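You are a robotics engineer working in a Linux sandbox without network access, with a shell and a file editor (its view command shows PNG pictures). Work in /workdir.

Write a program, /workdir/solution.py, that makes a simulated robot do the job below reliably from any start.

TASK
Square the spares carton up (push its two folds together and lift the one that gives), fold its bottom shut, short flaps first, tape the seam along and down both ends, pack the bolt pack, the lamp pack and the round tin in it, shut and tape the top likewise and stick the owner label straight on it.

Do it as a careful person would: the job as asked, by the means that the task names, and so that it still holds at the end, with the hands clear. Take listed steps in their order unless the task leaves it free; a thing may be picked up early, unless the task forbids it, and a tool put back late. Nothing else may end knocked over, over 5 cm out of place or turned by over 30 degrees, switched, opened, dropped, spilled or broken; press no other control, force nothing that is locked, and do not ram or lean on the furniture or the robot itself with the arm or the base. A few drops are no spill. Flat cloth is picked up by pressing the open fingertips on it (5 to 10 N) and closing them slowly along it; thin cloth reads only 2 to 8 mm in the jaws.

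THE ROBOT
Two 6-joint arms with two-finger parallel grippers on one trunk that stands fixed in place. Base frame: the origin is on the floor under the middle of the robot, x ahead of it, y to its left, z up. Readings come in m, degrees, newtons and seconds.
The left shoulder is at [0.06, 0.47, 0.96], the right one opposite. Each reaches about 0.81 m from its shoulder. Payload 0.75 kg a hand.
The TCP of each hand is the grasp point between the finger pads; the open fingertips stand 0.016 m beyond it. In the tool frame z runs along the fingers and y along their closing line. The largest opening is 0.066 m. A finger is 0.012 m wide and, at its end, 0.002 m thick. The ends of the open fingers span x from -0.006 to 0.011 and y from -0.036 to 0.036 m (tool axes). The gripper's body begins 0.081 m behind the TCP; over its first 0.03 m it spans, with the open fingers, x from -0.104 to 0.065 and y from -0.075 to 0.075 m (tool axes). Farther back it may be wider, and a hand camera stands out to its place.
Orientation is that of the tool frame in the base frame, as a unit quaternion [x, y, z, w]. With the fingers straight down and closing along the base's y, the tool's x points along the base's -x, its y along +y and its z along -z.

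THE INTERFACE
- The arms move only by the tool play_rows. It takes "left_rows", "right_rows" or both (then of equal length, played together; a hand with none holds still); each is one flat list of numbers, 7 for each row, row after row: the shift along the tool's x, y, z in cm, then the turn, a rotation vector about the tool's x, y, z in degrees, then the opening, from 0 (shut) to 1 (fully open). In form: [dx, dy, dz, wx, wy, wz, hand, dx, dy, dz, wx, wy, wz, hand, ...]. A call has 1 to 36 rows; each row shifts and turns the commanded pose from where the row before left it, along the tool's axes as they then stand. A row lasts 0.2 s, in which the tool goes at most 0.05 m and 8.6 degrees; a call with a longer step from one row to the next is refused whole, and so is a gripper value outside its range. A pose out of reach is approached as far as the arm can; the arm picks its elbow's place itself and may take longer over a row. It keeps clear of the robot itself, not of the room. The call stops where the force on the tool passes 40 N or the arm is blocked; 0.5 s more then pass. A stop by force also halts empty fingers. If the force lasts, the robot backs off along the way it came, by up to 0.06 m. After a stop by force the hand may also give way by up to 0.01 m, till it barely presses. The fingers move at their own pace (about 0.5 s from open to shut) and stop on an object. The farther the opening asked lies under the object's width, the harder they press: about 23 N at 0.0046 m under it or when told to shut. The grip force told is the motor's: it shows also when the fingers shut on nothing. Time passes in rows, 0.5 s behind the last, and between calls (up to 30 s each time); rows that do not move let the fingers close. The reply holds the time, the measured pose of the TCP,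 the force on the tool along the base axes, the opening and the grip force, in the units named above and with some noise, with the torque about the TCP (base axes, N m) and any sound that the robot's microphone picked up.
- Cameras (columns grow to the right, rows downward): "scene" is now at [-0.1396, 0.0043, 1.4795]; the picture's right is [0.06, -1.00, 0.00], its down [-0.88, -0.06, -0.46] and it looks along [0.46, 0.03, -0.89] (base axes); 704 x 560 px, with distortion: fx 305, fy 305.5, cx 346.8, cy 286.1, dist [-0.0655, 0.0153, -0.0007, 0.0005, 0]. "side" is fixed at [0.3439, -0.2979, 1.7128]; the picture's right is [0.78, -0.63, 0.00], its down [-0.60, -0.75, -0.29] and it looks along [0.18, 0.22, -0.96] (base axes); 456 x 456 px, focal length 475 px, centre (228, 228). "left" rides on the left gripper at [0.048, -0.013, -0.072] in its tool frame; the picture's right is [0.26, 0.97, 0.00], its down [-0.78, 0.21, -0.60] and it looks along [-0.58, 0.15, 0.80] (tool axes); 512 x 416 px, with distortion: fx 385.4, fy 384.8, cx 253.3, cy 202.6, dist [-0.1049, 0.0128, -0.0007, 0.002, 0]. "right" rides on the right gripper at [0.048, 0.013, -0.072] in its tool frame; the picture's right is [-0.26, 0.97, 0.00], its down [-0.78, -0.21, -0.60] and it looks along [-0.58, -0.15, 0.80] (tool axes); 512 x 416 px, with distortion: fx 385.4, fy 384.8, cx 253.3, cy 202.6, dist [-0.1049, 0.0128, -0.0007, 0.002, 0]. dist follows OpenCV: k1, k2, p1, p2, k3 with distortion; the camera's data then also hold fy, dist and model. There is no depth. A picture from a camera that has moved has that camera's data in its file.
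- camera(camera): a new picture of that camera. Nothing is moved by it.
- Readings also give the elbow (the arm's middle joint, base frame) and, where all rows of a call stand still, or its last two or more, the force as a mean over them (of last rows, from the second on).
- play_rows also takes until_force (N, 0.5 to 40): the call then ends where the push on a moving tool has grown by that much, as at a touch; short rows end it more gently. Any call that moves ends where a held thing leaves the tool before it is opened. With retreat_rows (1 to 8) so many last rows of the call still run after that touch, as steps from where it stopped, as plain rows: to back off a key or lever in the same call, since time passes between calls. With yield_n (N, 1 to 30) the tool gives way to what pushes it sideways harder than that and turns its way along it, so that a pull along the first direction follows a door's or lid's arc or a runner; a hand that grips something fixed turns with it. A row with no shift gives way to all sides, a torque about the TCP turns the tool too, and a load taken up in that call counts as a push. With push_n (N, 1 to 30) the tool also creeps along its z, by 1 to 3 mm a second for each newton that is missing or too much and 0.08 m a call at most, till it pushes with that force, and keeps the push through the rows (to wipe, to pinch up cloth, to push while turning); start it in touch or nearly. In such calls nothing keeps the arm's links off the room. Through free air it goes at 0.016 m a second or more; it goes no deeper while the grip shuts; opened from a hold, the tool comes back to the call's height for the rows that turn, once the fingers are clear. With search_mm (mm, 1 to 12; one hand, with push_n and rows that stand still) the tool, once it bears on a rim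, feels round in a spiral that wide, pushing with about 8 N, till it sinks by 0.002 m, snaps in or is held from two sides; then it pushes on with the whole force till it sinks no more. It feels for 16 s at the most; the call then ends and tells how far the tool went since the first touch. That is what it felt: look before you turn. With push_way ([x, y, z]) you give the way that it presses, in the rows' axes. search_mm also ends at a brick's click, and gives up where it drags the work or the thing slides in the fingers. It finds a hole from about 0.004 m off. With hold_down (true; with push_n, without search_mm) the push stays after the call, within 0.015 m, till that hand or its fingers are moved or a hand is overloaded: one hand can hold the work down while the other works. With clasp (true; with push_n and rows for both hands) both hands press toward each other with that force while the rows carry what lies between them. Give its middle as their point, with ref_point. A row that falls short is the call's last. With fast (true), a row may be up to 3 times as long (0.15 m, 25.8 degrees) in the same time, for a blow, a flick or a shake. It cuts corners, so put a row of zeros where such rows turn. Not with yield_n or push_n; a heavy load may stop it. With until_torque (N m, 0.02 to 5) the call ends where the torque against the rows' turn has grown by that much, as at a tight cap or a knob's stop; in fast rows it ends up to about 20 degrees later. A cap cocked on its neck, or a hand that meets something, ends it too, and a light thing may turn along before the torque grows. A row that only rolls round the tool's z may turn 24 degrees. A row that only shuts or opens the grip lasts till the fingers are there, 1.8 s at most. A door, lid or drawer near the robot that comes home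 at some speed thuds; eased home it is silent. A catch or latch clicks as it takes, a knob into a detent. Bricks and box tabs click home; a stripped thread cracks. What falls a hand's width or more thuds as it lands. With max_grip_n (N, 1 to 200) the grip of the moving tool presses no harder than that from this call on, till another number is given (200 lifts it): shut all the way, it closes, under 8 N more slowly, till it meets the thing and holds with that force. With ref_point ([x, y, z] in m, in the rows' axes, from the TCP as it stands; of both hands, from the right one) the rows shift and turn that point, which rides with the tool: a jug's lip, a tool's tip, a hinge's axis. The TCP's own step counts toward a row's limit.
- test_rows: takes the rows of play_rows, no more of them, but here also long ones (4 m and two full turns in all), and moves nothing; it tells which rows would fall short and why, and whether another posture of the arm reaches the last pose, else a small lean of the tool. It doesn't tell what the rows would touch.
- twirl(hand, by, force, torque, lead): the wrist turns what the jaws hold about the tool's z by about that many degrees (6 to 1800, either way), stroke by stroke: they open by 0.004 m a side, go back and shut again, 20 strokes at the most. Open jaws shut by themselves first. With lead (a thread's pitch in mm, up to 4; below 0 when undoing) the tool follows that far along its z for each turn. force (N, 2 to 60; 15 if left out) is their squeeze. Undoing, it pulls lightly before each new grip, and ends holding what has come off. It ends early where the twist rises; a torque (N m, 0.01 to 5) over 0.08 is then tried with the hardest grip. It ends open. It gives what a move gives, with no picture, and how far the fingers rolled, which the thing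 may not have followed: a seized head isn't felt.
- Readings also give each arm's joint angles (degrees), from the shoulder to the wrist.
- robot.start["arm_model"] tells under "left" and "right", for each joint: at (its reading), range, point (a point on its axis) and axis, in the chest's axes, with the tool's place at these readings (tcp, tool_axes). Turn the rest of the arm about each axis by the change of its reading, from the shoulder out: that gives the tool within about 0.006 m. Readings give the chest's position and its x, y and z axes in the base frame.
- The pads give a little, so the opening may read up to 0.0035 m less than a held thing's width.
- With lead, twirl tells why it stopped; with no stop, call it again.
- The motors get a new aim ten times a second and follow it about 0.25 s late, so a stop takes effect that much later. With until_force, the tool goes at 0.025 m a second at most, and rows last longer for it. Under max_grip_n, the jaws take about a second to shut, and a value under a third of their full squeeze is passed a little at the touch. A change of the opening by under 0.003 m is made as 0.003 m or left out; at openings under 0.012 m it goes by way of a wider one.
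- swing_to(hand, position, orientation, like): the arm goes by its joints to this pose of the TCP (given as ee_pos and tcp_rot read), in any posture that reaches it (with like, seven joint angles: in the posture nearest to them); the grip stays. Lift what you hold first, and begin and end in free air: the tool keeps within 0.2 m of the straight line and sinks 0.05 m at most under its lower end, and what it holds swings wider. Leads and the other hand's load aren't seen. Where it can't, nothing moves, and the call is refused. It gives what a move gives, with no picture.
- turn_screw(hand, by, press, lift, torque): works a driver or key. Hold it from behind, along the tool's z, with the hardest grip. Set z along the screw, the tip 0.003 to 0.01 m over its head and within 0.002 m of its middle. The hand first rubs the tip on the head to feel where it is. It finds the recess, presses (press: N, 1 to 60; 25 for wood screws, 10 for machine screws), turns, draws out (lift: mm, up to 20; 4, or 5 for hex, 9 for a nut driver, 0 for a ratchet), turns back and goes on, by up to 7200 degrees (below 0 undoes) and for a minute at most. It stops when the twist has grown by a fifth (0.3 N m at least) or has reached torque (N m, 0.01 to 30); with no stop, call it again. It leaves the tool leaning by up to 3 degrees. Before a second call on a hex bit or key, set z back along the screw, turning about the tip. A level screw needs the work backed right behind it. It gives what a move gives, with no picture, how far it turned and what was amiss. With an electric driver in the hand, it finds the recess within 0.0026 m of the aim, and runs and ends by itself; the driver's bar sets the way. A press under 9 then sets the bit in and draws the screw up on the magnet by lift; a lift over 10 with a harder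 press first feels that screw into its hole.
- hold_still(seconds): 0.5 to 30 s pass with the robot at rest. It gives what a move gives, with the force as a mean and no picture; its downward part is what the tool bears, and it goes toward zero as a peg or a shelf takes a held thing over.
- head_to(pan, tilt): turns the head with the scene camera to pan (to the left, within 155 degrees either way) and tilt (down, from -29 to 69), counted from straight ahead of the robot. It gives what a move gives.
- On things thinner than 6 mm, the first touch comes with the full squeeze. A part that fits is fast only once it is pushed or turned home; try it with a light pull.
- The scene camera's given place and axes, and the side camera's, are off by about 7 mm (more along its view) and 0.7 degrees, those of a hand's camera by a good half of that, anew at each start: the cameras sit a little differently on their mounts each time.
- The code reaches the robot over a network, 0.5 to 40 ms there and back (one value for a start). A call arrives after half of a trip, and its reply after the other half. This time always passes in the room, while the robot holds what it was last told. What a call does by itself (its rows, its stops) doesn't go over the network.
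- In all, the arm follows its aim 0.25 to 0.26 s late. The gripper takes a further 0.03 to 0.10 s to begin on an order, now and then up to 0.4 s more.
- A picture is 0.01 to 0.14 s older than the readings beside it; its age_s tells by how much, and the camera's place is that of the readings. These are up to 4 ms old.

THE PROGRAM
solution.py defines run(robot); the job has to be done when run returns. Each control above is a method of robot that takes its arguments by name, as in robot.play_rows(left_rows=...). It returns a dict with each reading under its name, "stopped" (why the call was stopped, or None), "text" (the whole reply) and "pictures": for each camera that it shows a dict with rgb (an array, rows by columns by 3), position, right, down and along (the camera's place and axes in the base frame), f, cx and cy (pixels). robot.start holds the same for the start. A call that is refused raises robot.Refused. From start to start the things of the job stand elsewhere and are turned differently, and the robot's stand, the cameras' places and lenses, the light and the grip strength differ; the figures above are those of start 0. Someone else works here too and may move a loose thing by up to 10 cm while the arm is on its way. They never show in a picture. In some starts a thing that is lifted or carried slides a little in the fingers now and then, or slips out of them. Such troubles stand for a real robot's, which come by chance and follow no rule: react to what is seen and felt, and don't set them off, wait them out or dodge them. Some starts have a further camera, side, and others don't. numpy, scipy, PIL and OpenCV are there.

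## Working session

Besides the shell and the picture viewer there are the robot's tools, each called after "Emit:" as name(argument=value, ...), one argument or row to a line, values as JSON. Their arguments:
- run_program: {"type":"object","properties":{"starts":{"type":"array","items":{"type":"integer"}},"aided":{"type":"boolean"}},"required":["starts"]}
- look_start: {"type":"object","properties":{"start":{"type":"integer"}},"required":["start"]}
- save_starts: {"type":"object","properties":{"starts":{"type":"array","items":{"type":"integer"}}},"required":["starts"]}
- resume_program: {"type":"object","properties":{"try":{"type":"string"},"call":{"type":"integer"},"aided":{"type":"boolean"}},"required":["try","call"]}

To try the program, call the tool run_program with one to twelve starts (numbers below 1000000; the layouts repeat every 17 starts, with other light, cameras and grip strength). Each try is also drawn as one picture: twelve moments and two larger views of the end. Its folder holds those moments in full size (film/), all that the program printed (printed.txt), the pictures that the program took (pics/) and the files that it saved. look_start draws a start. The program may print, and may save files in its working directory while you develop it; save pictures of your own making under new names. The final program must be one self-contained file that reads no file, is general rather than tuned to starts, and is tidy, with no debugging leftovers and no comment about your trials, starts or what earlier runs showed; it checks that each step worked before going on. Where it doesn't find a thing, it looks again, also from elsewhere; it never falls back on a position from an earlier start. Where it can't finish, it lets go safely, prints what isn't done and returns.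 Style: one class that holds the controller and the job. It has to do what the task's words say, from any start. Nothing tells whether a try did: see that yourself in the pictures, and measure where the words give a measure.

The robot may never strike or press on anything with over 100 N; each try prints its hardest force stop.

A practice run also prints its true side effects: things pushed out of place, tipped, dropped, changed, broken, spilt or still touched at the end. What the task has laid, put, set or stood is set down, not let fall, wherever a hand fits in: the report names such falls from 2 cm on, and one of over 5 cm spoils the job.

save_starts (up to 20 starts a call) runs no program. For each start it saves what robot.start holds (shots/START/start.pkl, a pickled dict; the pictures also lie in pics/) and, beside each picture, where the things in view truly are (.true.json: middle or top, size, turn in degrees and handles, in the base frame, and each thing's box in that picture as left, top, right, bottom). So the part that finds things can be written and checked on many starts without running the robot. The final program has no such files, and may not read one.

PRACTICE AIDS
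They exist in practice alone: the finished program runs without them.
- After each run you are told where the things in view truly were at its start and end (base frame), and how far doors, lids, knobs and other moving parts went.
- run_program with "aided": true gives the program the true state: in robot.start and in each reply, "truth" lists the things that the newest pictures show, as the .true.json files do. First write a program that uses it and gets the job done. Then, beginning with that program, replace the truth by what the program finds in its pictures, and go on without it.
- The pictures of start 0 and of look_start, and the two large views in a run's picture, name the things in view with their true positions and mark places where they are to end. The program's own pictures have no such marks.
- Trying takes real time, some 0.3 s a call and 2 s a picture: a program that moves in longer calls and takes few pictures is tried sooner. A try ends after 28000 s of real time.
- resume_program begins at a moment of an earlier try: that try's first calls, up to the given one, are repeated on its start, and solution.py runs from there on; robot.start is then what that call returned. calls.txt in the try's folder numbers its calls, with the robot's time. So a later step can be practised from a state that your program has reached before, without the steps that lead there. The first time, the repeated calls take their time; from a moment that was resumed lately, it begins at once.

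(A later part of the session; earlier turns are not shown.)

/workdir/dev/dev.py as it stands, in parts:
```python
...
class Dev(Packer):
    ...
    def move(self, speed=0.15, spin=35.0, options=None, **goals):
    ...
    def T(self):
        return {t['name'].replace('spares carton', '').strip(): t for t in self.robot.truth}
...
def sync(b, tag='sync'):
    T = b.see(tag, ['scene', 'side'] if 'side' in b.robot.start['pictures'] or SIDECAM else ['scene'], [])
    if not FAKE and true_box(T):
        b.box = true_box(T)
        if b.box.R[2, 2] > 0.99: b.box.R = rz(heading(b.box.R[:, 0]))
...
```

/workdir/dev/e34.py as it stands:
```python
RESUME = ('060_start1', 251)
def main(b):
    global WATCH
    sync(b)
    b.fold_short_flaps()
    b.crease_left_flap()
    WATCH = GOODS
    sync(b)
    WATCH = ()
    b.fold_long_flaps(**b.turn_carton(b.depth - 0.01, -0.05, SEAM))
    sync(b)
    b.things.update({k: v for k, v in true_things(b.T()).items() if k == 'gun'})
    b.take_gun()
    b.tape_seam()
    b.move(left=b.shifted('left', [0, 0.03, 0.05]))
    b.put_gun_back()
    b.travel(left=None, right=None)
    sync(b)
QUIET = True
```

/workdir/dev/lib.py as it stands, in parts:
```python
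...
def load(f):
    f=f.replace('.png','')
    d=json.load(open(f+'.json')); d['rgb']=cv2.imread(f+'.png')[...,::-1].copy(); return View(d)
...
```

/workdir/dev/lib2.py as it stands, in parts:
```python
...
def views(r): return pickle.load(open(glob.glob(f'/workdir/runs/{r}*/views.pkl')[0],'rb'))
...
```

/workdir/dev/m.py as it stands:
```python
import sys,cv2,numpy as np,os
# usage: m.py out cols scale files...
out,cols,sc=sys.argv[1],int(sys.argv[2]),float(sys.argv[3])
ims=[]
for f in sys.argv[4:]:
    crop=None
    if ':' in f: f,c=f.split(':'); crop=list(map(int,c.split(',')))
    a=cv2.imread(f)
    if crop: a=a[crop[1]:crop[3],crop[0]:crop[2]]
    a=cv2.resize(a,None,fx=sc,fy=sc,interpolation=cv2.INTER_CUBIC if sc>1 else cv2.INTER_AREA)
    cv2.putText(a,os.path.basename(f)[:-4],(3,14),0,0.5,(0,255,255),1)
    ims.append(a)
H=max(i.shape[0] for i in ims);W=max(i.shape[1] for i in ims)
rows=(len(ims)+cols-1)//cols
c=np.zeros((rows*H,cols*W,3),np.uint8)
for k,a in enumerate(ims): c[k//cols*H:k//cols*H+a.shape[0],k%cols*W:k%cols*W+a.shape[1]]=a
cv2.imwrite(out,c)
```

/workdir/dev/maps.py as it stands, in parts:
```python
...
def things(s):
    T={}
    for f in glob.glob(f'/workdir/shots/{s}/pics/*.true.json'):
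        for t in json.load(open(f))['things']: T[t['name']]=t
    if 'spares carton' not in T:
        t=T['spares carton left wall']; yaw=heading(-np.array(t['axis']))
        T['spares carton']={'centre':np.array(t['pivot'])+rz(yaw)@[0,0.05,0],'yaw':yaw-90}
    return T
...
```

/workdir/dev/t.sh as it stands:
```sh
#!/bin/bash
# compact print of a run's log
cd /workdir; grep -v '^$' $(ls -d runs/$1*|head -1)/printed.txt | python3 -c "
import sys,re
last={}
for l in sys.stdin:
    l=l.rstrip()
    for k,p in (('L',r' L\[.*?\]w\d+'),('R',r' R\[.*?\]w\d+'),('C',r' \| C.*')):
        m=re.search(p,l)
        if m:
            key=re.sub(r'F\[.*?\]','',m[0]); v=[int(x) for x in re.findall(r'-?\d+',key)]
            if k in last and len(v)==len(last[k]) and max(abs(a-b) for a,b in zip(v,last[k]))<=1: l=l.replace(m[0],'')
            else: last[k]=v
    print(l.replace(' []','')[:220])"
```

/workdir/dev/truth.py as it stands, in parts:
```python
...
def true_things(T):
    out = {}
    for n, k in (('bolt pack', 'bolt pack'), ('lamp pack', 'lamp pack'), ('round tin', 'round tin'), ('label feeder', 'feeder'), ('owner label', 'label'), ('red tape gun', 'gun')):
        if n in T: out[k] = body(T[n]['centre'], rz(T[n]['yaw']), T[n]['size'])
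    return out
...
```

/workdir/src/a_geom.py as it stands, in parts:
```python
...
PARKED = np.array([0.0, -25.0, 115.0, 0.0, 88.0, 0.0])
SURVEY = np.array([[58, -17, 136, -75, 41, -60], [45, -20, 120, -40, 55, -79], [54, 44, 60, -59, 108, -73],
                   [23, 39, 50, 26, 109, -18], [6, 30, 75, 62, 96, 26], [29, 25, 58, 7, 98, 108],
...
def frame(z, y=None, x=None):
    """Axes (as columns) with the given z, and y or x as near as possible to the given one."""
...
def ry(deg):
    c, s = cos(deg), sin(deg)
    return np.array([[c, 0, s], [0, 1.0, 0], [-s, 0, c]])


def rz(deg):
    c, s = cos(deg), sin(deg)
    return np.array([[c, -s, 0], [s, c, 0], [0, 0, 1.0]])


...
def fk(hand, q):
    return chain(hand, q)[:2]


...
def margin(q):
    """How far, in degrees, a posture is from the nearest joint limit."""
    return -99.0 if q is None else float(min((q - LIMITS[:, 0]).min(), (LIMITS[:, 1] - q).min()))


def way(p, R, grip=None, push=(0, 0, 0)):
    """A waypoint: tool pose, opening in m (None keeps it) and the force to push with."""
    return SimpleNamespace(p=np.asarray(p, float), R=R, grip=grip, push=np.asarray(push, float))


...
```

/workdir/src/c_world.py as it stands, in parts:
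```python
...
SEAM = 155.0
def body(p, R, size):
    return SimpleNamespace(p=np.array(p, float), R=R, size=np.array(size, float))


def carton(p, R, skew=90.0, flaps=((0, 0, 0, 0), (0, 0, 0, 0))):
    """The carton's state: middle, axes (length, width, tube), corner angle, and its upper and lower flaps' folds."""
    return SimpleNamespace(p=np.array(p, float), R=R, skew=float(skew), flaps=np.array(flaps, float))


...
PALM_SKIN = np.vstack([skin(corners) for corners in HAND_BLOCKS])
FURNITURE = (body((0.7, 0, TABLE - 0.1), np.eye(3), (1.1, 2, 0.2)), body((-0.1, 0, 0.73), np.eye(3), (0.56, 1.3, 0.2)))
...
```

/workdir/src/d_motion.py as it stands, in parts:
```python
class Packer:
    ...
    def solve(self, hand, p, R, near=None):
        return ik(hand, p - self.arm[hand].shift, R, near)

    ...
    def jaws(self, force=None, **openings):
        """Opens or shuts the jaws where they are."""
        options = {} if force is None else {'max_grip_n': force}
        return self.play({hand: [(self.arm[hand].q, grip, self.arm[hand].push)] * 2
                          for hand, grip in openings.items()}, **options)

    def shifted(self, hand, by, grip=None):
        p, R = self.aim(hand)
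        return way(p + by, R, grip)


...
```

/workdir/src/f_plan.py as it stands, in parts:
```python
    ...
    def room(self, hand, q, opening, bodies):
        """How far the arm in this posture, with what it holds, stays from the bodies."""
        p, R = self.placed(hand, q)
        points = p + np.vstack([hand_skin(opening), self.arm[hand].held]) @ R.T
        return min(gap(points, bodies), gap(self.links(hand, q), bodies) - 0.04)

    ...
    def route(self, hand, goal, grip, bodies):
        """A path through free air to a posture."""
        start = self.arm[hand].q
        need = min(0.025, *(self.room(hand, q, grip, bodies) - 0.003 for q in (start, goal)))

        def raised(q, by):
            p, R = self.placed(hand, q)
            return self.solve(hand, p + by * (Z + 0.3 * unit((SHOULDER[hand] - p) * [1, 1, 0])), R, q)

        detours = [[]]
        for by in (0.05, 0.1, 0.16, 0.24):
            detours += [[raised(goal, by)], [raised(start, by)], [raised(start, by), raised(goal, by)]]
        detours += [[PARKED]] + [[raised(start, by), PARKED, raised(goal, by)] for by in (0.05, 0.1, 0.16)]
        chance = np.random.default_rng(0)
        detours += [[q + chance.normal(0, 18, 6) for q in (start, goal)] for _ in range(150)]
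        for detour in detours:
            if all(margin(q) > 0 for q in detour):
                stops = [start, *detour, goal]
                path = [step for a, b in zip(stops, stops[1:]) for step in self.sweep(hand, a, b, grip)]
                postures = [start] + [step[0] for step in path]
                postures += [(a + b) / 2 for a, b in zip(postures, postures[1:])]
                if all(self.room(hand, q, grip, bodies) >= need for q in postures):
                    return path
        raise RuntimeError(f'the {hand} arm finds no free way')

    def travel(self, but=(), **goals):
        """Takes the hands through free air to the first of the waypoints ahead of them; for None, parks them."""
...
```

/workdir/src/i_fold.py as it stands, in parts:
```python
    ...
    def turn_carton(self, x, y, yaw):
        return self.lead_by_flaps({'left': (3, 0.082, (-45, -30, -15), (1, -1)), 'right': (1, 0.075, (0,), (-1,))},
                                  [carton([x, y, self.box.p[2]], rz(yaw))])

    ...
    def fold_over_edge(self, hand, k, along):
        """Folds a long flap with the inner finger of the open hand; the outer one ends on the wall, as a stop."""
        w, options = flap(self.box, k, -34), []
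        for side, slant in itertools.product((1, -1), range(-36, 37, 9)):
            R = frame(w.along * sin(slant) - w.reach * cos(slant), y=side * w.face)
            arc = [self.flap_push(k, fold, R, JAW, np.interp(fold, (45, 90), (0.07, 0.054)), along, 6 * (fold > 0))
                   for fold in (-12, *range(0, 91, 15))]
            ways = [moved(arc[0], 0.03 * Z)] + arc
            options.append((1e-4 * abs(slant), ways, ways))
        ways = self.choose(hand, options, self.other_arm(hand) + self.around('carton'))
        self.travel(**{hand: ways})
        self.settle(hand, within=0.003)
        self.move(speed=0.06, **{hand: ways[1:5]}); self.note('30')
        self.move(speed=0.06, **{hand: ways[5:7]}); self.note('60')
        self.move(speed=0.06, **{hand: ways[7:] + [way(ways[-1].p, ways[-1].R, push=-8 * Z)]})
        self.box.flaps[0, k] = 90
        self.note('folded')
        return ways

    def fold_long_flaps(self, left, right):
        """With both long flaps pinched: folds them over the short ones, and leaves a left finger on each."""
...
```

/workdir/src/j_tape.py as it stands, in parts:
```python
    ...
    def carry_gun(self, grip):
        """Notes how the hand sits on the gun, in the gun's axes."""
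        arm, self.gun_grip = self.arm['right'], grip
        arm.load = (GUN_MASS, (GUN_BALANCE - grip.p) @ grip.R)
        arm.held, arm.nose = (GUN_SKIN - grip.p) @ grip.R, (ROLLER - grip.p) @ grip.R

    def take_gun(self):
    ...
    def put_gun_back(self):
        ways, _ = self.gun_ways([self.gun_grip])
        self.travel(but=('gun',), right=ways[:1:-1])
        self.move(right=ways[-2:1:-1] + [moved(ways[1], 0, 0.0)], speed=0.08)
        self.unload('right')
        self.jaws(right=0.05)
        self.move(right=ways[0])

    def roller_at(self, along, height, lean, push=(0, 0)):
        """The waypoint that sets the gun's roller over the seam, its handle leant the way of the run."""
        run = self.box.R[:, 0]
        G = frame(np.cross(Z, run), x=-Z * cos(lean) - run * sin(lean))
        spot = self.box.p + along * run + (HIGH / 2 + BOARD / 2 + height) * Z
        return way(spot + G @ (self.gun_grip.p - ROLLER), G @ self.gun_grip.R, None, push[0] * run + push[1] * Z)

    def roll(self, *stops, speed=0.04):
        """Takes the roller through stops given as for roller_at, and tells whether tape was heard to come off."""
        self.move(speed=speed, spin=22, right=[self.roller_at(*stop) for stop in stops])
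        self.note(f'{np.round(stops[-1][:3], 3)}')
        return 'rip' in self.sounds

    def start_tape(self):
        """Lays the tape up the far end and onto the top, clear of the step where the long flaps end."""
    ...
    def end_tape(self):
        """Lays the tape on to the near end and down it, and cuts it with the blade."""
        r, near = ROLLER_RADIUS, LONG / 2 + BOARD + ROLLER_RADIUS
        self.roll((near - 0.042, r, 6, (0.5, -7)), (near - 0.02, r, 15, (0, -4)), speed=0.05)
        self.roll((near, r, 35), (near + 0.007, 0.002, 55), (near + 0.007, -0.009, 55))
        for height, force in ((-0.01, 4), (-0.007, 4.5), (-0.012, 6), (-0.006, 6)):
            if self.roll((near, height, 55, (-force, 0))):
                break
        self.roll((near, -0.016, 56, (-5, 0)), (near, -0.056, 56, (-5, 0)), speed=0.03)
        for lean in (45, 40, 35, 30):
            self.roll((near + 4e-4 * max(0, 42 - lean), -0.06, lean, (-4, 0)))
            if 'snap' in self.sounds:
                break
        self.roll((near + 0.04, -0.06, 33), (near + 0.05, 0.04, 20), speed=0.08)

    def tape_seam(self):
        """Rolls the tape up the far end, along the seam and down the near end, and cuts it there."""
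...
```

```bash
cd /workdir && cat > dev/e35.py <<'EOF'
RESUME = ('060_start1', 251)
def main(b):
    b.carry_gun(way([-.048,-.017,-.002], ry(-6) @ frame(-Z, -Y)))
    for z in (.772,.856):
      for h in (140,148,155):
        for x in (.40,.42,.44):
            b.box = carton([x,-.05,z], rz(h))
            out=[]
            for lean in (48,52,56):
                r=[]
                for hh in (-.01,-.05):
                    w=b.roller_at(.1355,hh,lean); q=b.solve('right',w.p,w.R)
                    r.append((round(1000*b.room('right',q,.022,[FURNITURE[1]])),round(margin(q))))
                out.append(min(r))
            far=[]
            for st in ((-.16,.04,12),(-.15,-.058,10),(-.104,.012,-12)):
                w=b.roller_at(*st); P=w.p+np.vstack([b.arm['right'].held,PALM_SKIN])@w.R.T; k=P[:,0].argmax()
                far.append((P[k,[0,2]].round(3).tolist(), round(margin(b.solve('right',w.p,w.R)))))
            print(z,h,x,out,far)
EOF
./mk dev/e35.py && timeout 200 python3 dev/fake.py | cut -c1-250; python3 dev/m.py v/a.png 2 1.5 shots/7/pics/*scene.png:130,60,570,400 shots/13/pics/*scene.png:130,60,570,400
```

```text
0.772 140 0.4 [(30, 30), (19, 28), (8, 25)] [([0.61, 0.976], 12), ([0.606, 0.875], 0), ([0.6, 0.928], 36)]
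0.772 140 0.42 [(30, 30), (19, 28), (8, 25)] [([0.63, 0.976], 16), ([0.626, 0.875], 2), ([0.62, 0.928], 39)]
0.772 140 0.44 [(30, 30), (19, 27), (8, 25)] [([0.65, 0.976], 19), ([0.646, 0.875], 5), ([0.64, 0.928], 42)]
0.772 148 0.4 [(30, 36), (19, 33), (8, 31)] [([0.628, 0.976], 26), ([0.622, 0.875], 10), ([0.617, 0.928], 45)]
0.772 148 0.42 [(30, 33), (19, 33), (8, 31)] [([0.648, 0.976], 29), ([0.642, 0.875], 13), ([0.637, 0.928], 42)]
0.772 148 0.44 [(30, 30), (19, 31), (8, 31)] [([0.668, 0.976], 32), ([0.662, 0.875], 16), ([0.657, 0.928], 39)]
0.772 155 0.4 [(30, 25), (19, 27), (8, 28)] [([0.639, 0.976], 35), ([0.634, 0.875], 19), ([0.628, 0.928], 40)]
0.772 155 0.42 [(30, 21), (19, 23), (8, 25)] [([0.659, 0.976], 38), ([0.654, 0.875], 22), ([0.648, 0.928], 37)]
0.772 155 0.44 [(30, 18), (19, 20), (8, 21)] [([0.679, 0.976], 41), ([0.674, 0.875], 25), ([0.668, 0.928], 34)]
0.856 140 0.4 [(60, 40), (60, 38), (60, 36)] [([0.61, 1.06], 37), ([0.606, 0.959], 11), ([0.6, 1.012], 51)]
0.856 140 0.42 [(60, 40), (60, 38), (60, 36)] [([0.63, 1.06], 41), ([0.626, 0.959], 15), ([0.62, 1.012], 54)]
0.856 140 0.44 [(60, 40), (60, 38), (60, 36)] [([0.65, 1.06], 45), ([0.646, 0.959], 18), ([0.64, 1.012], 52)]
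0.856 148 0.4 [(60, 43), (60, 44), (60, 43)] [([0.628, 1.06], 49), ([0.622, 0.959], 24), ([0.617, 1.012], 52)]
0.856 148 0.42 [(60, 40), (60, 41), (60, 42)] [([0.648, 1.06], 52), ([0.642, 0.959], 28), ([0.637, 1.012], 49)]
0.856 148 0.44 [(60, 37), (60, 38), (60, 39)] [([0.668, 1.06], 52), ([0.662, 0.959], 31), ([0.657, 1.012], 46)]
0.856 155 0.4 [(60, 31), (60, 33), (60, 34)] [([0.639, 1.06], 53), ([0.634, 0.959], 33), ([0.628, 1.012], 47)]
0.856 155 0.42 [(60, 27), (60, 29), (60, 30)] [([0.659, 1.06], 49), ([0.654, 0.959], 37), ([0.648, 1.012], 43)]
0.856 155 0.44 [(60, 23), (60, 25), (60, 26)] [([0.679, 1.06], 46), ([0.674, 0.959], 40), ([0.668, 1.012], 40)]

robot time 0 cpu 0
least room between the arms [] palm {}[ WARN:0@0.008] global loadsave.cpp:275 findDecoder imread_('shots/7/pics/*scene.png'): can't open/read file: check file path/integrity
Traceback (most recent call last):
  File "/workdir/dev/m.py", line 9, in <module>
    if crop: a=a[crop[1]:crop[3],crop[0]:crop[2]]
               ~^^^^^^^^^^^^^^^^^^^^^^^^^^^^^^^^^
TypeError: 'NoneType' object is not subscriptable
```

View /workdir/v/a.png

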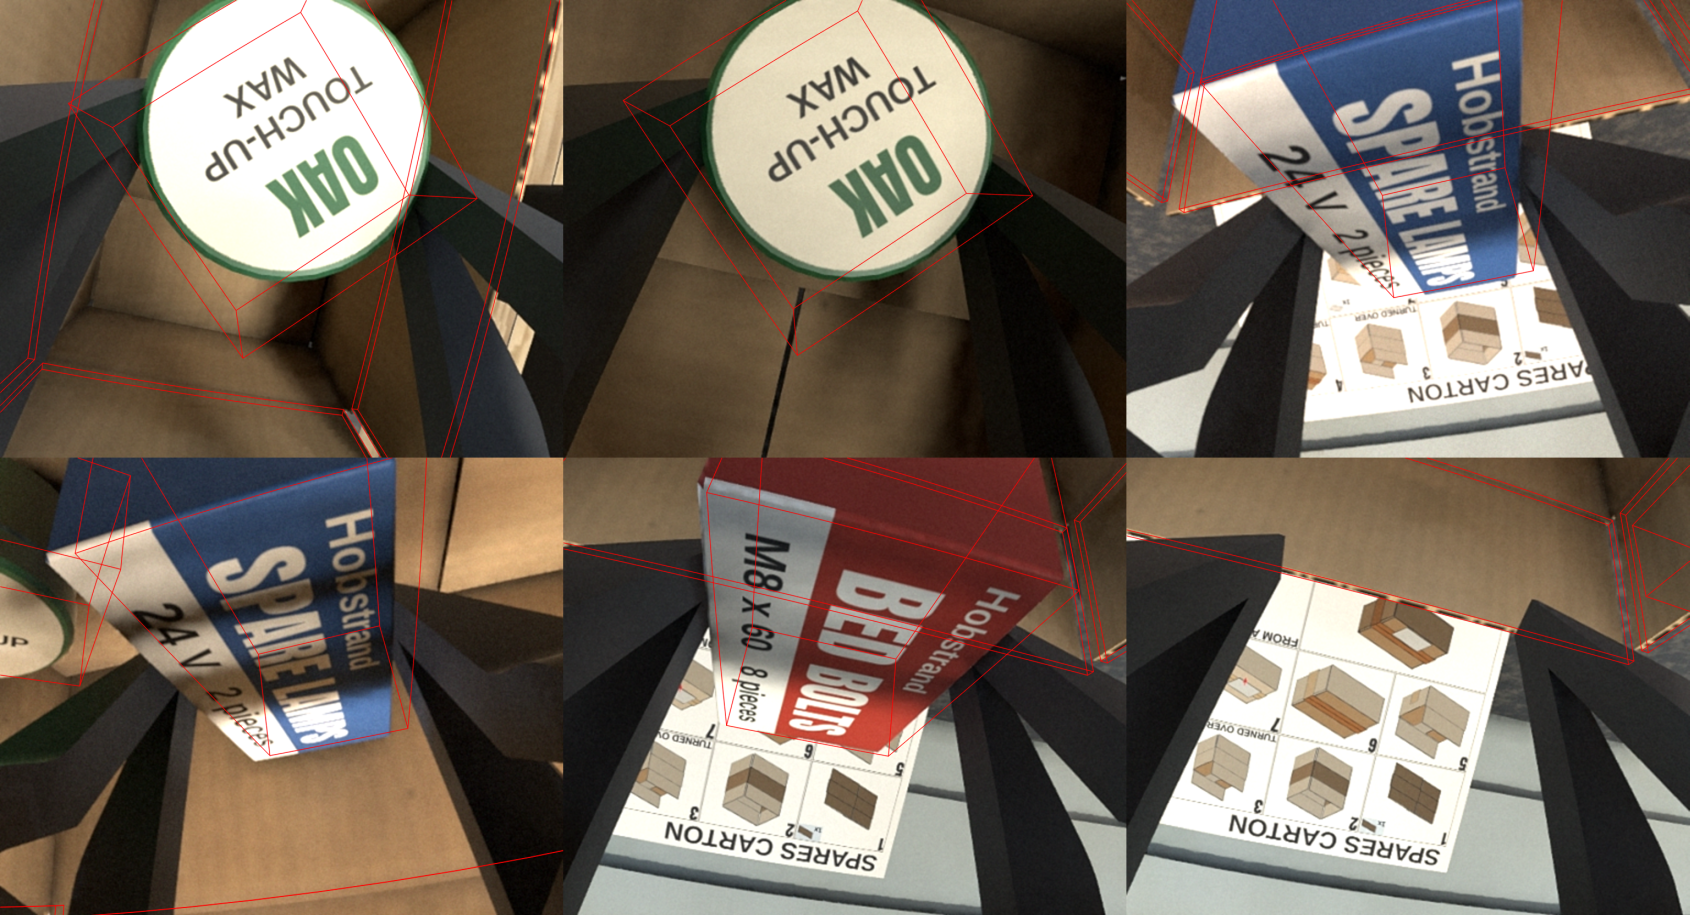

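```bash
cd /workdir && python3 - <<'EOF'
s=open('src/j_tape.py').read()
s=s.replace("self.roll((near, -0.016, 56, (-5, 0)), (near, -0.056, 56, (-5, 0)), speed=0.03)","self.roll((near, -0.016, 55, (-5, 0)), (near, -0.053, 52, (-5, 0)), speed=0.03)")
s=s.replace("max(0, 42 - lean), -0.06, lean","max(0, 42 - lean), -0.057, lean").replace("(near + 0.04, -0.06, 33)","(near + 0.04, -0.057, 33)")
open('src/j_tape.py','w').write(s)
EOF
./mk dev/e34.py && timeout 200 python3 dev/fake.py | tail -3 | cut -c1-450
```

```text
329 sync, 
robot time 165 cpu 5
least room between the arms [(311, 0.002)] palm {(255, 'l', 4): 1, (255, 'r', 6): -2, (256, 'l', 4): 3, (256, 'r', 6): 3, (274, 'r', 5): 0, (280, 'l', 7): -1, (281, 'l', 7): -2, (289, 'r', 5): 1, (292, 'l', 7): 1}
```

Emit:
resume_program(
  try="060_start1",
  call=251,
  aided=true,
)

```text
start 1: the program ran to its end; ended at 499 s after 54 calls; force stops 1, the hardest at 40 N; side effects: spares carton back top is still touched; spares tape gun is still touched; spares tape gun does not stay where it was left; picture: runs/061_start1/film.png
truly, at the start (base frame, m): spares carton middle [0.445, 0.05, 0.722], turned -90.0 degrees; bolt pack middle [0.424, 0.384, 0.737], turned -80.0 degrees; spares carton inside top [0.4, 0.05, 0.808], turned -90.0 degrees; lamp pack middle [0.333, -0.32, 0.74], turned -93.0 degrees; round tin middle [0.318, 0.305, 0.735], turned -167.0 degrees; owner label middle [0.485, 0.265, 0.795], turned -90.0 degrees; spares carton back bottom flap middle [0.351, -0.12, 0.732], turned to 0.0 degrees (shut 90.0, open 0.0); label feeder middle [0.511, 0.265, 0.757], turned -90.0 degrees; spares carton left bottom flap middle [0.355, 0.085, 0.729], turned to 0.0 degrees (shut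 90.0, open 0.0); spares carton left wall middle [0.445, 0.085, 0.729], turned to 2.0 degrees (shut 90.0, open 0.0); spares carton front bottom flap middle [0.351, 0.05, 0.722], turned to 0.0 degrees (shut 90.0, open 0.0); spares carton back wall middle [0.445, -0.12, 0.732], turned to 178.0 degrees (shut 90.0, open 0.0); spares carton left top flap middle [0.535, 0.085, 0.729], turned to 0.0 degrees (shut 90.0, open 0.0); spares carton front top flap middle [0.539, 0.05, 0.722], turned to 0.0 degrees (shut 90.0, open 0.0); spares carton back top flap middle [0.539, -0.12, 0.732], turned to 0.0 degrees (shut 90.0, open 0.0)
truly, at the end (base frame, m): spares carton middle [0.419, -0.141, 0.772], turned 160.0 degrees; lamp pack middle [0.487, -0.042, 0.746], turned 71.0 degrees; owner label middle [0.485, 0.265, 0.795], turned -90.0 degrees; spares carton back top flap middle [0.462, -0.018, 0.823], turned to 90.3 degrees (shut 90.0, open 0.0); spares carton back wall middle [0.477, 0.022, 0.772], turned to 90.1 degrees (shut 90.0, open 0.0); red tape gun middle [0.558, -0.096, 0.971], turned 150.0 degrees; spares carton right top flap middle [0.373, -0.033, 0.814], turned to 96.7 degrees (shut 90.0, open 0.0); spares carton front top flap middle [0.433, -0.101, 0.827], turned to 84.7 degrees (shut 90.0, open 0.0); spares carton left top flap middle [0.522, -0.086, 0.819], turned to 90.0 degrees (shut 90.0, open 0.0); spares carton right wall middle [0.333, -0.019, 0.772], turned to 89.9 degrees (shut 90.0, open 0.0); spares carton left wall middle [0.563, -0.1, 0.772], turned to 89.9 degrees (shut 90.0, open 0.0); label feeder middle [0.511, 0.265, 0.757], turned -90.0 degrees; leaflet middle [0.804, -0.035, 0.853], turned -90.0 degrees
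truly, parts that move: spares carton back bottom flap turns from 90 (shut) to 0 (open) degrees: 0 at the start, 0 to 90.2 on the way, 90 at the end; spares carton left bottom flap turns from 90 (shut) to 0 (open) degrees: 0 at the start, 0 to 91.9 on the way, 89.9 at the end; spares carton left wall turns from 90 (shut) to 0 (open) degrees: 2 at the start, 2 to 89.9 on the way, 89.9 at the end; spares carton front bottom flap turns from 90 (shut) to 0 (open) degrees: 0 at the start, 0 to 90.2 on the way, 90 at the end; spares carton back wall turns from 90 (shut) to 0 (open) degrees: 178 at the start, 90.1 to 178 on the way, 90.1 at the end; spares carton left top flap turns from 90 (shut) to 0 (open) degrees: 0 at the start, -1.1 to 123.7 on the way, 90 at the end; spares carton front top flap turns from 90 (shut) to 0 (open) degrees: 0 at the start, -0.4 to 86.1 on the way, 84.7 at the end; spares carton back top flap turns from 90 (shut) to 0 (open) degrees: 0 at the start, -0.1 to 90.4 on the way, 90.3 at the end
```

```bash
cd /workdir && bash dev/t.sh 061
```

```text
#253 sync | C[416 2 772] h90 r0 t0 s90
#256 folded L[419 78 804]e[3 0 0]F[-4 4 3]w55 R[421 -77 806]e[5 -3 2]F[-6 -7 6]w56 | C[416 2 772] h90 r-0 t0 s90 bb90 fb90 lb90 lt124 rb90 rt129
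chose left room 0.0100 cost 0.0012
#260 squeezed L[430 119 812]e[2 -7 3]F[6 -9 -1]w6 R[294 -470 1058]e[-1 1 -1]F[5 0 2]w56 | C[415 2 772] h90 r-0 t0 s90 bb90 fb90 lt63 rb90 rt172
#263 sync | C[415 2 772] h90 r0 t0 s90 bb90 fb90 lt63 rb90 rt97 lamp[445 -29 747]y1 bolt[456 29 744]y-1
chose left room 0.0150 cost 0.0015
chose right room 0.0150 cost 0.0000
#266 pinched L[503 88 889]e[1 0 -2]F[-5 5 1]w3 R[327 -72 893]e[-1 2 1]F[4 7 8]w3 | C[415 2 772] h90 r0 t0 s90 bb90 fb90 lt63 rb90 rt97
#271 held L[395 67 946]e[2 -1 0]F[1 -1 -4]w41 R[476 -153 835]e[2 -2 6]F[2 -1 10]w27 | C[445 -51 772] h156 r0 t0 s90 bb90 fb90 lt91 rb90 rt97
chose left room 0.0150 cost 0.0018
#273 30 L[528 8 876]e[-1 -2 -4]F[-8 14 2]w66 | C[445 -51 772] h156 r0 t0 s90 bb90 bt33 fb90 lt91 rb90 rt97
#274 60 L[521 -11 851]e[2 0 -2]F[-8 12 10]w66 | C[445 -51 772] h156 r-0 t0 s90 bb90 bt62 fb90 lt91 rb90 rt97
#275 folded L[522 -11 821]e[3 0 0]F[2 1 18]w66 | C[445 -51 772] h156 r0 t0 s90 bb90 bt90 fb90 lt91 rb90 rt97
chose right room 0.0150 cost 0.0000
#278 30 R[455 -158 876]e[-1 -1 -3]F[-9 -9 3]w66 | C[445 -51 772] h156 r-0 t0 s90 bb90 bt90 fb90 ft33 lt90 rb90 rt97
#279 60 R[465 -139 856]e[-1 -2 4]F[-16 -16 20]w66 | C[446 -50 772] h156 r0 t0 s90 bb90 bt90 fb90 ft56 lt90 rb90 rt97
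   #280 stopped in row 3 (right hand): the force on the tool passed its limit at 40 N
#281 folded L[526 -7 821]e[7 4 0]F[11 -7 10]w66 R[469 -137 857]e[0 0 0]F[0 -1 1]w66 | C[450 -47 772] h157 r0 t0 s90 bb90 bt90 fb90 ft55 lt90 rb90 rt97
#284 astride L[423 -25 848]e[14 12 5]F[-10 21 30]w52 R[475 -146 857]e[6 -9 0]F[3 -3 2]w66 | C[450 -61 772] h162 r-0 t0 s90 bb90 bt80 fb90 ft85 lt89 rb90 rt97
#287 sync | C[450 -61 772] h161 r-0 t0 s90 bt80 ft85 lt90 rt97
chose right room 0.0150 cost 0.0006
#293 gripped R[473 -396 744]e[0 2 -1]F[-2 0 4]w22
#297 in hand L[423 -26 848]e[15 10 5]F[-6 13 29]w53 R[595 -106 1063]e[-1 0 0]F[3 1 -1]w22
    roller [-152, -112, 67] grip [-58, -15, 0] pitch,twist [34.1, 1.1] lean 12 M [-0.05, -0.32, -0.2] w 0.0218 32.3
#298 [-0.151 -0.058 10. ] R[591 -106 973]e[-2 3 3]F[2 1 0]w22
    roller [-150, -2, -51] grip [-53, -15, 0] pitch,twist [-0.3, 0.3] lean 11 M [-0.08, -0.01, -0.27] w 0.0218 33.3
   #302 heard: rip, snap, rip
#302 [-0.136 -0.002 12. ] R[569 -97 1028]e[-4 4 2]F[-11 -6 -6]w22
    roller [-131, -7, 4] grip [-54, -15, 0] pitch,twist [0.7, 1.1] lean 12 M [0.04, 0.07, 0.06] w 0.0218 33.0
#303 [-0.104 0.012 -12. ] R[623 -117 1033]e[2 1 8]F[-5 -2 6]w22
    roller [-105, -10, 24] grip [-55, -14, -1] pitch,twist [1.2, -0.4] lean -12 M [0.03, -0.08, -0.58] w 0.0218 33.2
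#304 [-0.035 0.012 -12. ] R[559 -99 1032]e[3 -2 8]F[12 4 8]w22
    roller [-37, -11, 23] grip [-55, -14, -1] pitch,twist [2.3, -1.1] lean -13 M [0.01, 0.0, -0.61] w 0.0218 33.7
   from right [  25.   34.   63. -127.  -58.  120.]
    [ 0.3758 -0.0356  1.0391] [ 49.   7. 101.  39.  24. -55.]
    [ 0.3247 -0.0185  1.039 ] [ 59.   4. 107.   5.  15. -24.]
  File "solution.py", line 1211, in end_tape
    self.roll((near - 0.042, r, 6, (0.5, -7)), (near - 0.02, r, 15, (0, -4)), speed=0.05)
    ~~~~~~~~~^^^^^^^^^^^^^^^^^^^^^^^^^^^^^^^^^^^^^^^^^^^^^^^^^^^^^^^^^^^^^^^^^^^^^^^^^^^^
  File "solution.py", line 1191, in roll
    self.move(speed=speed, spin=22, right=[self.roller_at(*stop) for stop in stops])
    ~~~~~~~~~^^^^^^^^^^^^^^^^^^^^^^^^^^^^^^^^^^^^^^^^^^^^^^^^^^^^^^^^^^^^^^^^^^^^^^^
  File "solution.py", line 1394, in move
    return Packer.move(self, speed, spin, options, **goals)
           ~~~~~~~~~~~^^^^^^^^^^^^^^^^^^^^^^^^^^^^^^^^^^^^^
  File "solution.py", line 559, in move
    raise RuntimeError('a pose is out of reach of the ' + ' or '.join(goals) + ' arm')
RuntimeError: a pose is out of reach of the right arm
```

```bash
cd /workdir && cat > dev/e35.py <<'EOF'
RESUME = ('061_start1', 287)
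def main(b):
    b.things['gun'] = body([.525,-.379,.749], rz(2), b.things['gun'].size)
    P = b.play
    def play(paths, **o):
        if 'right' in paths and b.arm['right'].load[0]:
            print([(round(np.degrees(np.arcsin(-(fk('right', q)[1] @ b.gun_grip.R.T)[2, 0]))), round(np.degrees(np.arcsin((fk('right', q)[1] @ b.gun_grip.R.T)[2, 2])))) for q, _, _ in paths['right']], paths['right'][0][0].round(), paths['right'][-1][0].round())
        return P(paths, **o)
    b.play = play
    b.take_gun()
    b.see_gun_in_hand = lambda: 1/0
    b.start_tape()
EOF
./mk dev/e35.py && timeout 200 python3 dev/fake.py | head -4 | cut -c1-700; cat > /tmp/a.py <<'EOF'
exec(open('/workdir/dev/lib2.py').read())
for r in ('060','061'):
  for v in views(r):
    if 'leaflet' in v.truth: print(v.truth['leaflet']); break
EOF
python3 /tmp/a.py; ls runs/061_start1 runs/061_start1/film | tr '\n' ' '; sed -n '292,298p' runs/061_start1/calls.txt | cut -c1-200
```

```text
chose right room 0.0150 cost 0.0006
       ~~~~~~~~~^^^^^^^
  File "solution.py", line 1498, in play
    return P(paths, **o)
{'name': 'leaflet', 'centre': [0.804, -0.035, 0.853], 'size': [0.42, 0.193, 0.265], 'yaw': -90.0, 'tilt': 0, 'foot_top_z': [0.72, 0.985]}
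runs/061_start1: calls.txt film film.png pics printed.txt solution.py states.pkl views.pkl  runs/061_start1/film: 00_286s.png 01_304s.png 02_321s.png 03_342s.png 04_360s.png 05_380s.png 06_415s.png 07_418s.png 08_441s.png 09_462s.png 10_486s.png 11_499s.png 292 467.6 s play_rows
293 468.7 s play_rows
294 472.8 s play_rows
295 478.1 s play_rows
296 483.0 s play_rows
297 483.0 s camera
298 486.4 s play_rowsTraceback (most recent call last):
  File "/workdir/dev/fake.py", line 47, in <module>
    f = Fake(); t = time.time(); run(f); print('\nrobot time', round(f.t), 'cpu', round(time.time() - t))
                                 ~~~^^^
  File "solution.py", line 1432, in run
    b.keep(); pickle.dump(b.states, open('states.pkl', 'wb'))
    ~~~~~~^^
  File "solution.py", line 1387, in keep
    self.states[self.robot.n] = pickle.dumps({k: v for k, v in self.__dict__.items() if k not in ('robot', 'reply', 'states') and not k.startswith('_')})
                                ~~~~~~~~~~~~^^^^^^^^^^^^^^^^^^^^^^^^^^^^^^^^^^^^^^^^^^^^^^^^^^^^^^^^^^^^^^^^^^^^^^^^^^^^^^^^^^^^^^^^^^^^^^^^^^^^^^^^^^^^^
AttributeError: Can't get local object 'main.<locals>.play'
```

```bash
cd /workdir && python3 - <<'EOF'
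s=open('dev/dev.py').read()
s=s.replace("and not k.startswith('_')})","and not k.startswith('_') and not callable(v)})")
open('dev/dev.py','w').write(s)
EOF
./mk dev/e35.py && timeout 200 python3 dev/fake.py | head -4 | cut -c1-800; rm -f v/a.png; python3 dev/m.py v/a.png 3 1 runs/061_start1/pics/*right.png runs/061_start1/film/10* runs/061_start1/film/08*
```

```text
chose right room 0.0150 cost 0.0006
293 gripped, [(4, 86), (8, 82), (12, 78), (16, 74), (20, 70), (24, 66), (28, 62), (32, 58), (36, 54), (39, 51), (42, 48), (45, 45), (48, 42), (52, 38), (57, 33), (61, 29), (66, 24), (70, 20)] [  10.   35.  100.    2.   48. -166.] [ -14.   32.   92.   59.   98. -131.]
[(70, 20), (70, 20), (70, 20), (70, 20), (70, 20), (64, 25), (58, 31), (51, 36), (45, 42), (39, 47), (34, 52), (29, 57), (26, 62), (23, 66), (20, 69), (19, 71), (19, 71), (19, 69), (20, 66), (22, 62), (25, 57), (28, 53), (32, 48), (36, 43), (40, 38), (44, 34), (48, 29), (52, 25), (56, 21), (59, 17), (62, 13), (64, 8), (66, 4), (66, 0), (66, -5), (66, -7), (67, -8), (68, -8), (70, -7), (72, -6), (75, -3), (78, 0), (78, 0), (78, 0), (78, 0), (78, 0), (78, 0)] [ -14.   28.   91.   60.  100. -127.] [ 22.  30.  86. -65. -48.  43.]
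    main(b)
```

View /workdir/v/a.png

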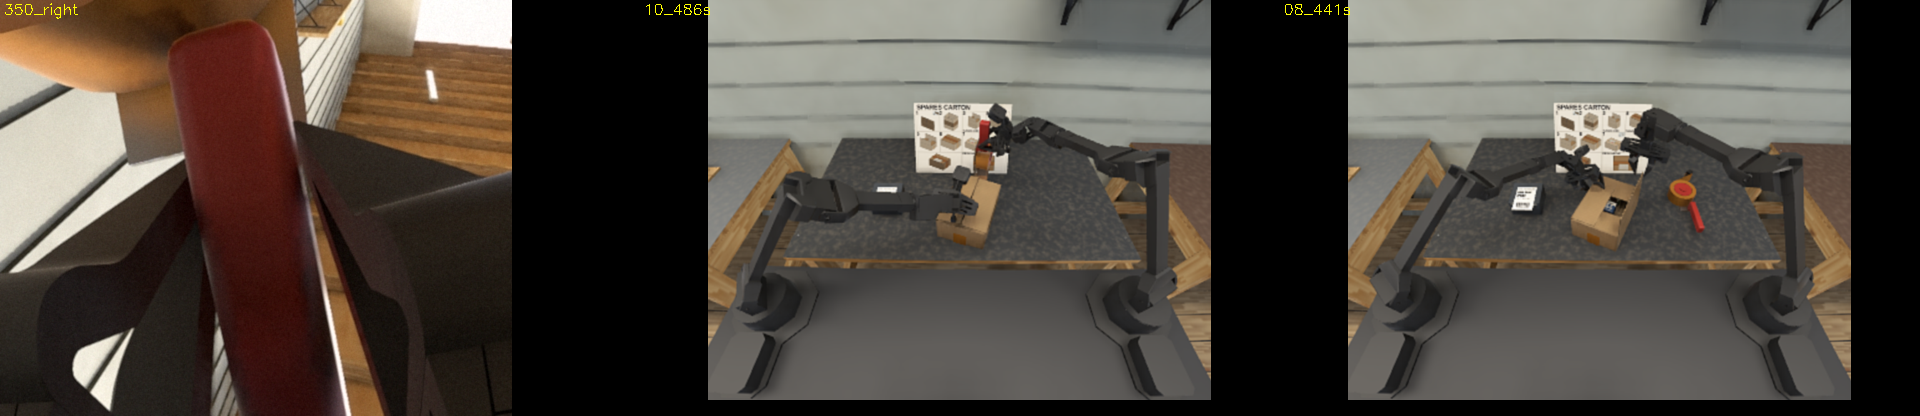

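```bash
cd /workdir && cat > dev/e35.py <<'EOF'
RESUME = ('061_start1', 287)
def main(b):
    r, n = .012, .1355
    run = [(-n-.025,.04,12),(-n-.015,-.058,10),(-n,-.014,15),(-n+.027,.02,-12),(-.035,r,-12),(n-.042,r,6),(n-.02,r,15),(n,r,35),(n+.007,0,55),(n,-.053,52),(n,-.057,30),(n+.04,-.057,33),(n+.05,.04,20)]
    for z in (.772,.856):
      for x,y,h in ((.41,-.05,155),(.44,-.05,155)):
        for pitch in (0,8,16,24,34):
            b.carry_gun(way([-.05,-.017,-.002], ry(-pitch) @ frame(-Z, -Y)))
            b.box = carton([x,y,z], rz(h))
            Q = np.array([b.solve('right', w.p, w.R) for a,c in zip(run,run[1:]) for w in [b.roller_at(*s) for s in np.linspace(a,c,6)]])
            Q[:,[3,5]] = np.unwrap(Q[:,[3,5]], period=360, axis=0)
            print(z,x,y,h,pitch,'q2',Q[:,1].max().round(),'q4',Q[:,3].min().round(),Q[:,3].max().round(),'q5',Q[:,4].min().round(),Q[:,4].argmin()//6,'q6',Q[:,5].min().round(),Q[:,5].max().round())
EOF
./mk dev/e35.py && timeout 200 python3 dev/fake.py | cut -c1-200
```

```text
0.772 0.41 -0.05 155 0 q2 36.0 q4 119.0 208.0 q5 41.0 11 q6 -251.0 -120.0
0.772 0.41 -0.05 155 8 q2 32.0 q4 106.0 222.0 q5 31.0 11 q6 -261.0 -108.0
0.772 0.41 -0.05 155 16 q2 30.0 q4 90.0 240.0 q5 18.0 5 q6 -273.0 -94.0
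0.772 0.41 -0.05 155 24 q2 30.0 q4 72.0 272.0 q5 5.0 5 q6 -285.0 -79.0
0.772 0.41 -0.05 155 34 q2 31.0 q4 -96.0 67.0 q5 12.0 5 q6 -95.0 80.0
0.772 0.44 -0.05 155 0 q2 40.0 q4 115.0 202.0 q5 40.0 11 q6 -248.0 -115.0
0.772 0.44 -0.05 155 8 q2 36.0 q4 101.0 217.0 q5 29.0 11 q6 -258.0 -103.0
0.772 0.44 -0.05 155 16 q2 35.0 q4 86.0 233.0 q5 18.0 5 q6 -270.0 -89.0
0.772 0.44 -0.05 155 24 q2 35.0 q4 68.0 271.0 q5 4.0 5 q6 -285.0 -74.0
0.772 0.44 -0.05 155 34 q2 38.0 q4 -99.0 62.0 q5 12.0 5 q6 -89.0 80.0
0.856 0.41 -0.05 155 0 q2 26.0 q4 107.0 214.0 q5 27.0 11 q6 -260.0 -105.0
0.856 0.41 -0.05 155 8 q2 24.0 q4 92.0 240.0 q5 16.0 5 q6 -275.0 -91.0
0.856 0.41 -0.05 155 16 q2 25.0 q4 73.0 277.0 q5 2.0 5 q6 -293.0 -75.0
0.856 0.41 -0.05 155 24 q2 26.0 q4 -104.0 75.0 q5 11.0 5 q6 -99.0 81.0
0.856 0.41 -0.05 155 34 q2 31.0 q4 -86.0 49.0 q5 27.0 5 q6 -72.0 56.0
0.856 0.44 -0.05 155 0 q2 31.0 q4 104.0 207.0 q5 25.0 11 q6 -256.0 -100.0
0.856 0.44 -0.05 155 8 q2 30.0 q4 88.0 231.0 q5 16.0 5 q6 -271.0 -85.0
0.856 0.44 -0.05 155 16 q2 31.0 q4 70.0 279.0 q5 3.0 5 q6 -295.0 -71.0
0.856 0.44 -0.05 155 24 q2 33.0 q4 -107.0 71.0 q5 11.0 5 q6 -94.0 82.0
0.856 0.44 -0.05 155 34 q2 40.0 q4 -88.0 48.0 q5 27.0 5 q6 -70.0 56.0

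robot time 0 cpu 0
least room between the arms [] palm {}
```

```bash
cd /workdir && python3 - <<'EOF'
s=open('src/f_plan.py').read()
s=s.replace('''        """A path through free air to a posture."""
        start = self.arm[hand].q
''','''        """A path through free air to a posture, on which a load's weight does not turn it in the jaws."""
        start, (mass, centre) = self.arm[hand].q, self.arm[hand].load
''')
s=s.replace("detours += [[PARKED]] + [[raised","detours += [[PARKED], [STRETCHED]] + [[raised")
s=s.replace("""                if all(self.room(hand, q, grip, bodies) >= need for q in postures):
""","""                if (all(9.81 * mass * abs(np.cross(centre, fk(hand, q)[1][2])[1]) < 0.18 for q in postures)
                        and all(self.room(hand, q, grip, bodies) >= need for q in postures)):
""")
open('src/f_plan.py','w').write(s)
s=open('src/a_geom.py').read()
s=s.replace("SURVEY = ","STRETCHED = np.array([0.0, 0.0, 103.0, 70.0, 15.0, -70.0])\nSURVEY = ")
open('src/a_geom.py','w').write(s)
s=open('src/i_fold.py').read()
s=s.replace("np.interp(fold, (45, 90), (0.07, 0.054))","np.interp(fold, (30, 50, 90), (0.07, 0.057, 0.054))").replace("for fold in (-12, *range(0, 91, 15))]","for fold in (-12, 0, 15, 30, 50, 62, 75, 90)]")
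open('src/i_fold.py','w').write(s)
EOF
cat > dev/e34.py <<'EOF'
RESUME = ('061_start1', 263)
def main(b):
    sync(b)
    b.fold_long_flaps(**b.turn_carton(b.depth - 0.01, -0.05, SEAM))
    sync(b)
    b.things.update({k: v for k, v in true_things(b.T()).items() if k == 'gun'})
    b.take_gun()
    b.tape_seam()
    b.move(left=b.shifted('left', [0, 0.03, 0.05]))
    b.put_gun_back()
    b.travel(left=None, right=None)
    sync(b)
QUIET = True
EOF
./mk dev/e34.py && timeout 200 python3 dev/fake.py | tail -4 | cut -c1-450
```

```text
299 gripped, 302 in hand, 303 [-0.151 -0.058 10.   ], 307 [-0.136 -0.002 12.   ], 308 [ -0.104   0.012 -12.   ], 309 [ -0.035   0.012 -12.   ], 311 [ 0.116  0.012 15.   ], 312 [ 0.143 -0.009 55.   ], 313 [ 0.136 -0.01  55.   ], 314 [ 0.136 -0.007 55.   ], 315 [ 0.136 -0.012 55.   ], 316 [ 0.136 -0.006 55.   ], 317 [ 0.136 -0.053 52.   ], 318 [ 0.136 -0.057 45.   ], 319 [ 0.136 -0.057 40.   ], 320 [ 0.138 -0.057 35.   ], 321 [ 0.14  -0.057 30.   ]
328 sync, 
robot time 138 cpu 4
least room between the arms [(310, 0.002)] palm {(273, 'r', 5): 0, (279, 'l', 7): -2, (280, 'l', 7): -2, (288, 'r', 5): 1, (291, 'l', 7): 1}
```

Emit:
resume_program(
  try="061_start1",
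  call=263,
  aided=true,
)

```text
start 1: the program ran to its end; ended at 537 s after 58 calls; force stops 0; side effects: none; picture: runs/062_start1/film.png
truly, at the start (base frame, m): spares carton middle [0.445, 0.05, 0.722], turned -90.0 degrees; bolt pack middle [0.424, 0.384, 0.737], turned -80.0 degrees; spares carton inside top [0.4, 0.05, 0.808], turned -90.0 degrees; lamp pack middle [0.333, -0.32, 0.74], turned -93.0 degrees; round tin middle [0.318, 0.305, 0.735], turned -167.0 degrees; owner label middle [0.485, 0.265, 0.795], turned -90.0 degrees; spares carton back bottom flap middle [0.351, -0.12, 0.732], turned to 0.0 degrees (shut 90.0, open 0.0); label feeder middle [0.511, 0.265, 0.757], turned -90.0 degrees; spares carton left bottom flap middle [0.355, 0.085, 0.729], turned to 0.0 degrees (shut 90.0, open 0.0); spares carton left wall middle [0.445, 0.085, 0.729], turned to 2.0 degrees (shut 90.0, open 0.0); spares carton front bottom flap middle [0.351, 0.05, 0.722], turned to 0.0 degrees (shut 90.0, open 0.0); spares carton back wall middle [0.445, -0.12, 0.732], turned to 178.0 degrees (shut 90.0, open 0.0); spares carton left top flap middle [0.535, 0.085, 0.729], turned to 0.0 degrees (shut 90.0, open 0.0); spares carton front top flap middle [0.539, 0.05, 0.722], turned to 0.0 degrees (shut 90.0, open 0.0); spares carton back top flap middle [0.539, -0.12, 0.732], turned to 0.0 degrees (shut 90.0, open 0.0)
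truly, at the end (base frame, m): spares carton middle [0.412, -0.128, 0.772], turned 156.0 degrees; owner label middle [0.485, 0.265, 0.795], turned -90.0 degrees; red tape gun middle [0.533, -0.379, 0.749], turned -1.0 degrees; label feeder middle [0.511, 0.265, 0.757], turned -90.0 degrees
truly, parts that move: spares carton back bottom flap turns from 90 (shut) to 0 (open) degrees: 0 at the start, 0 to 90.2 on the way, 90 at the end; spares carton left bottom flap turns from 90 (shut) to 0 (open) degrees: 0 at the start, 0 to 89.9 on the way, 89.9 at the end; spares carton left wall turns from 90 (shut) to 0 (open) degrees: 2 at the start, 2 to 89.9 on the way, 89.9 at the end; spares carton front bottom flap turns from 90 (shut) to 0 (open) degrees: 0 at the start, 0 to 90.2 on the way, 90 at the end; spares carton back wall turns from 90 (shut) to 0 (open) degrees: 178 at the start, 90.1 to 178 on the way, 90.1 at the end; spares carton left top flap turns from 90 (shut) to 0 (open) degrees: 0 at the start, -1.1 to 123.7 on the way, 90 at the end; spares carton front top flap turns from 90 (shut) to 0 (open) degrees: 0 at the start, -0.3 to 90.4 on the way, 90.3 at the end; spares carton back top flap turns from 90 (shut) to 0 (open) degrees: 0 at the start, -0.3 to 90.4 on the way, 90.3 at the end
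```

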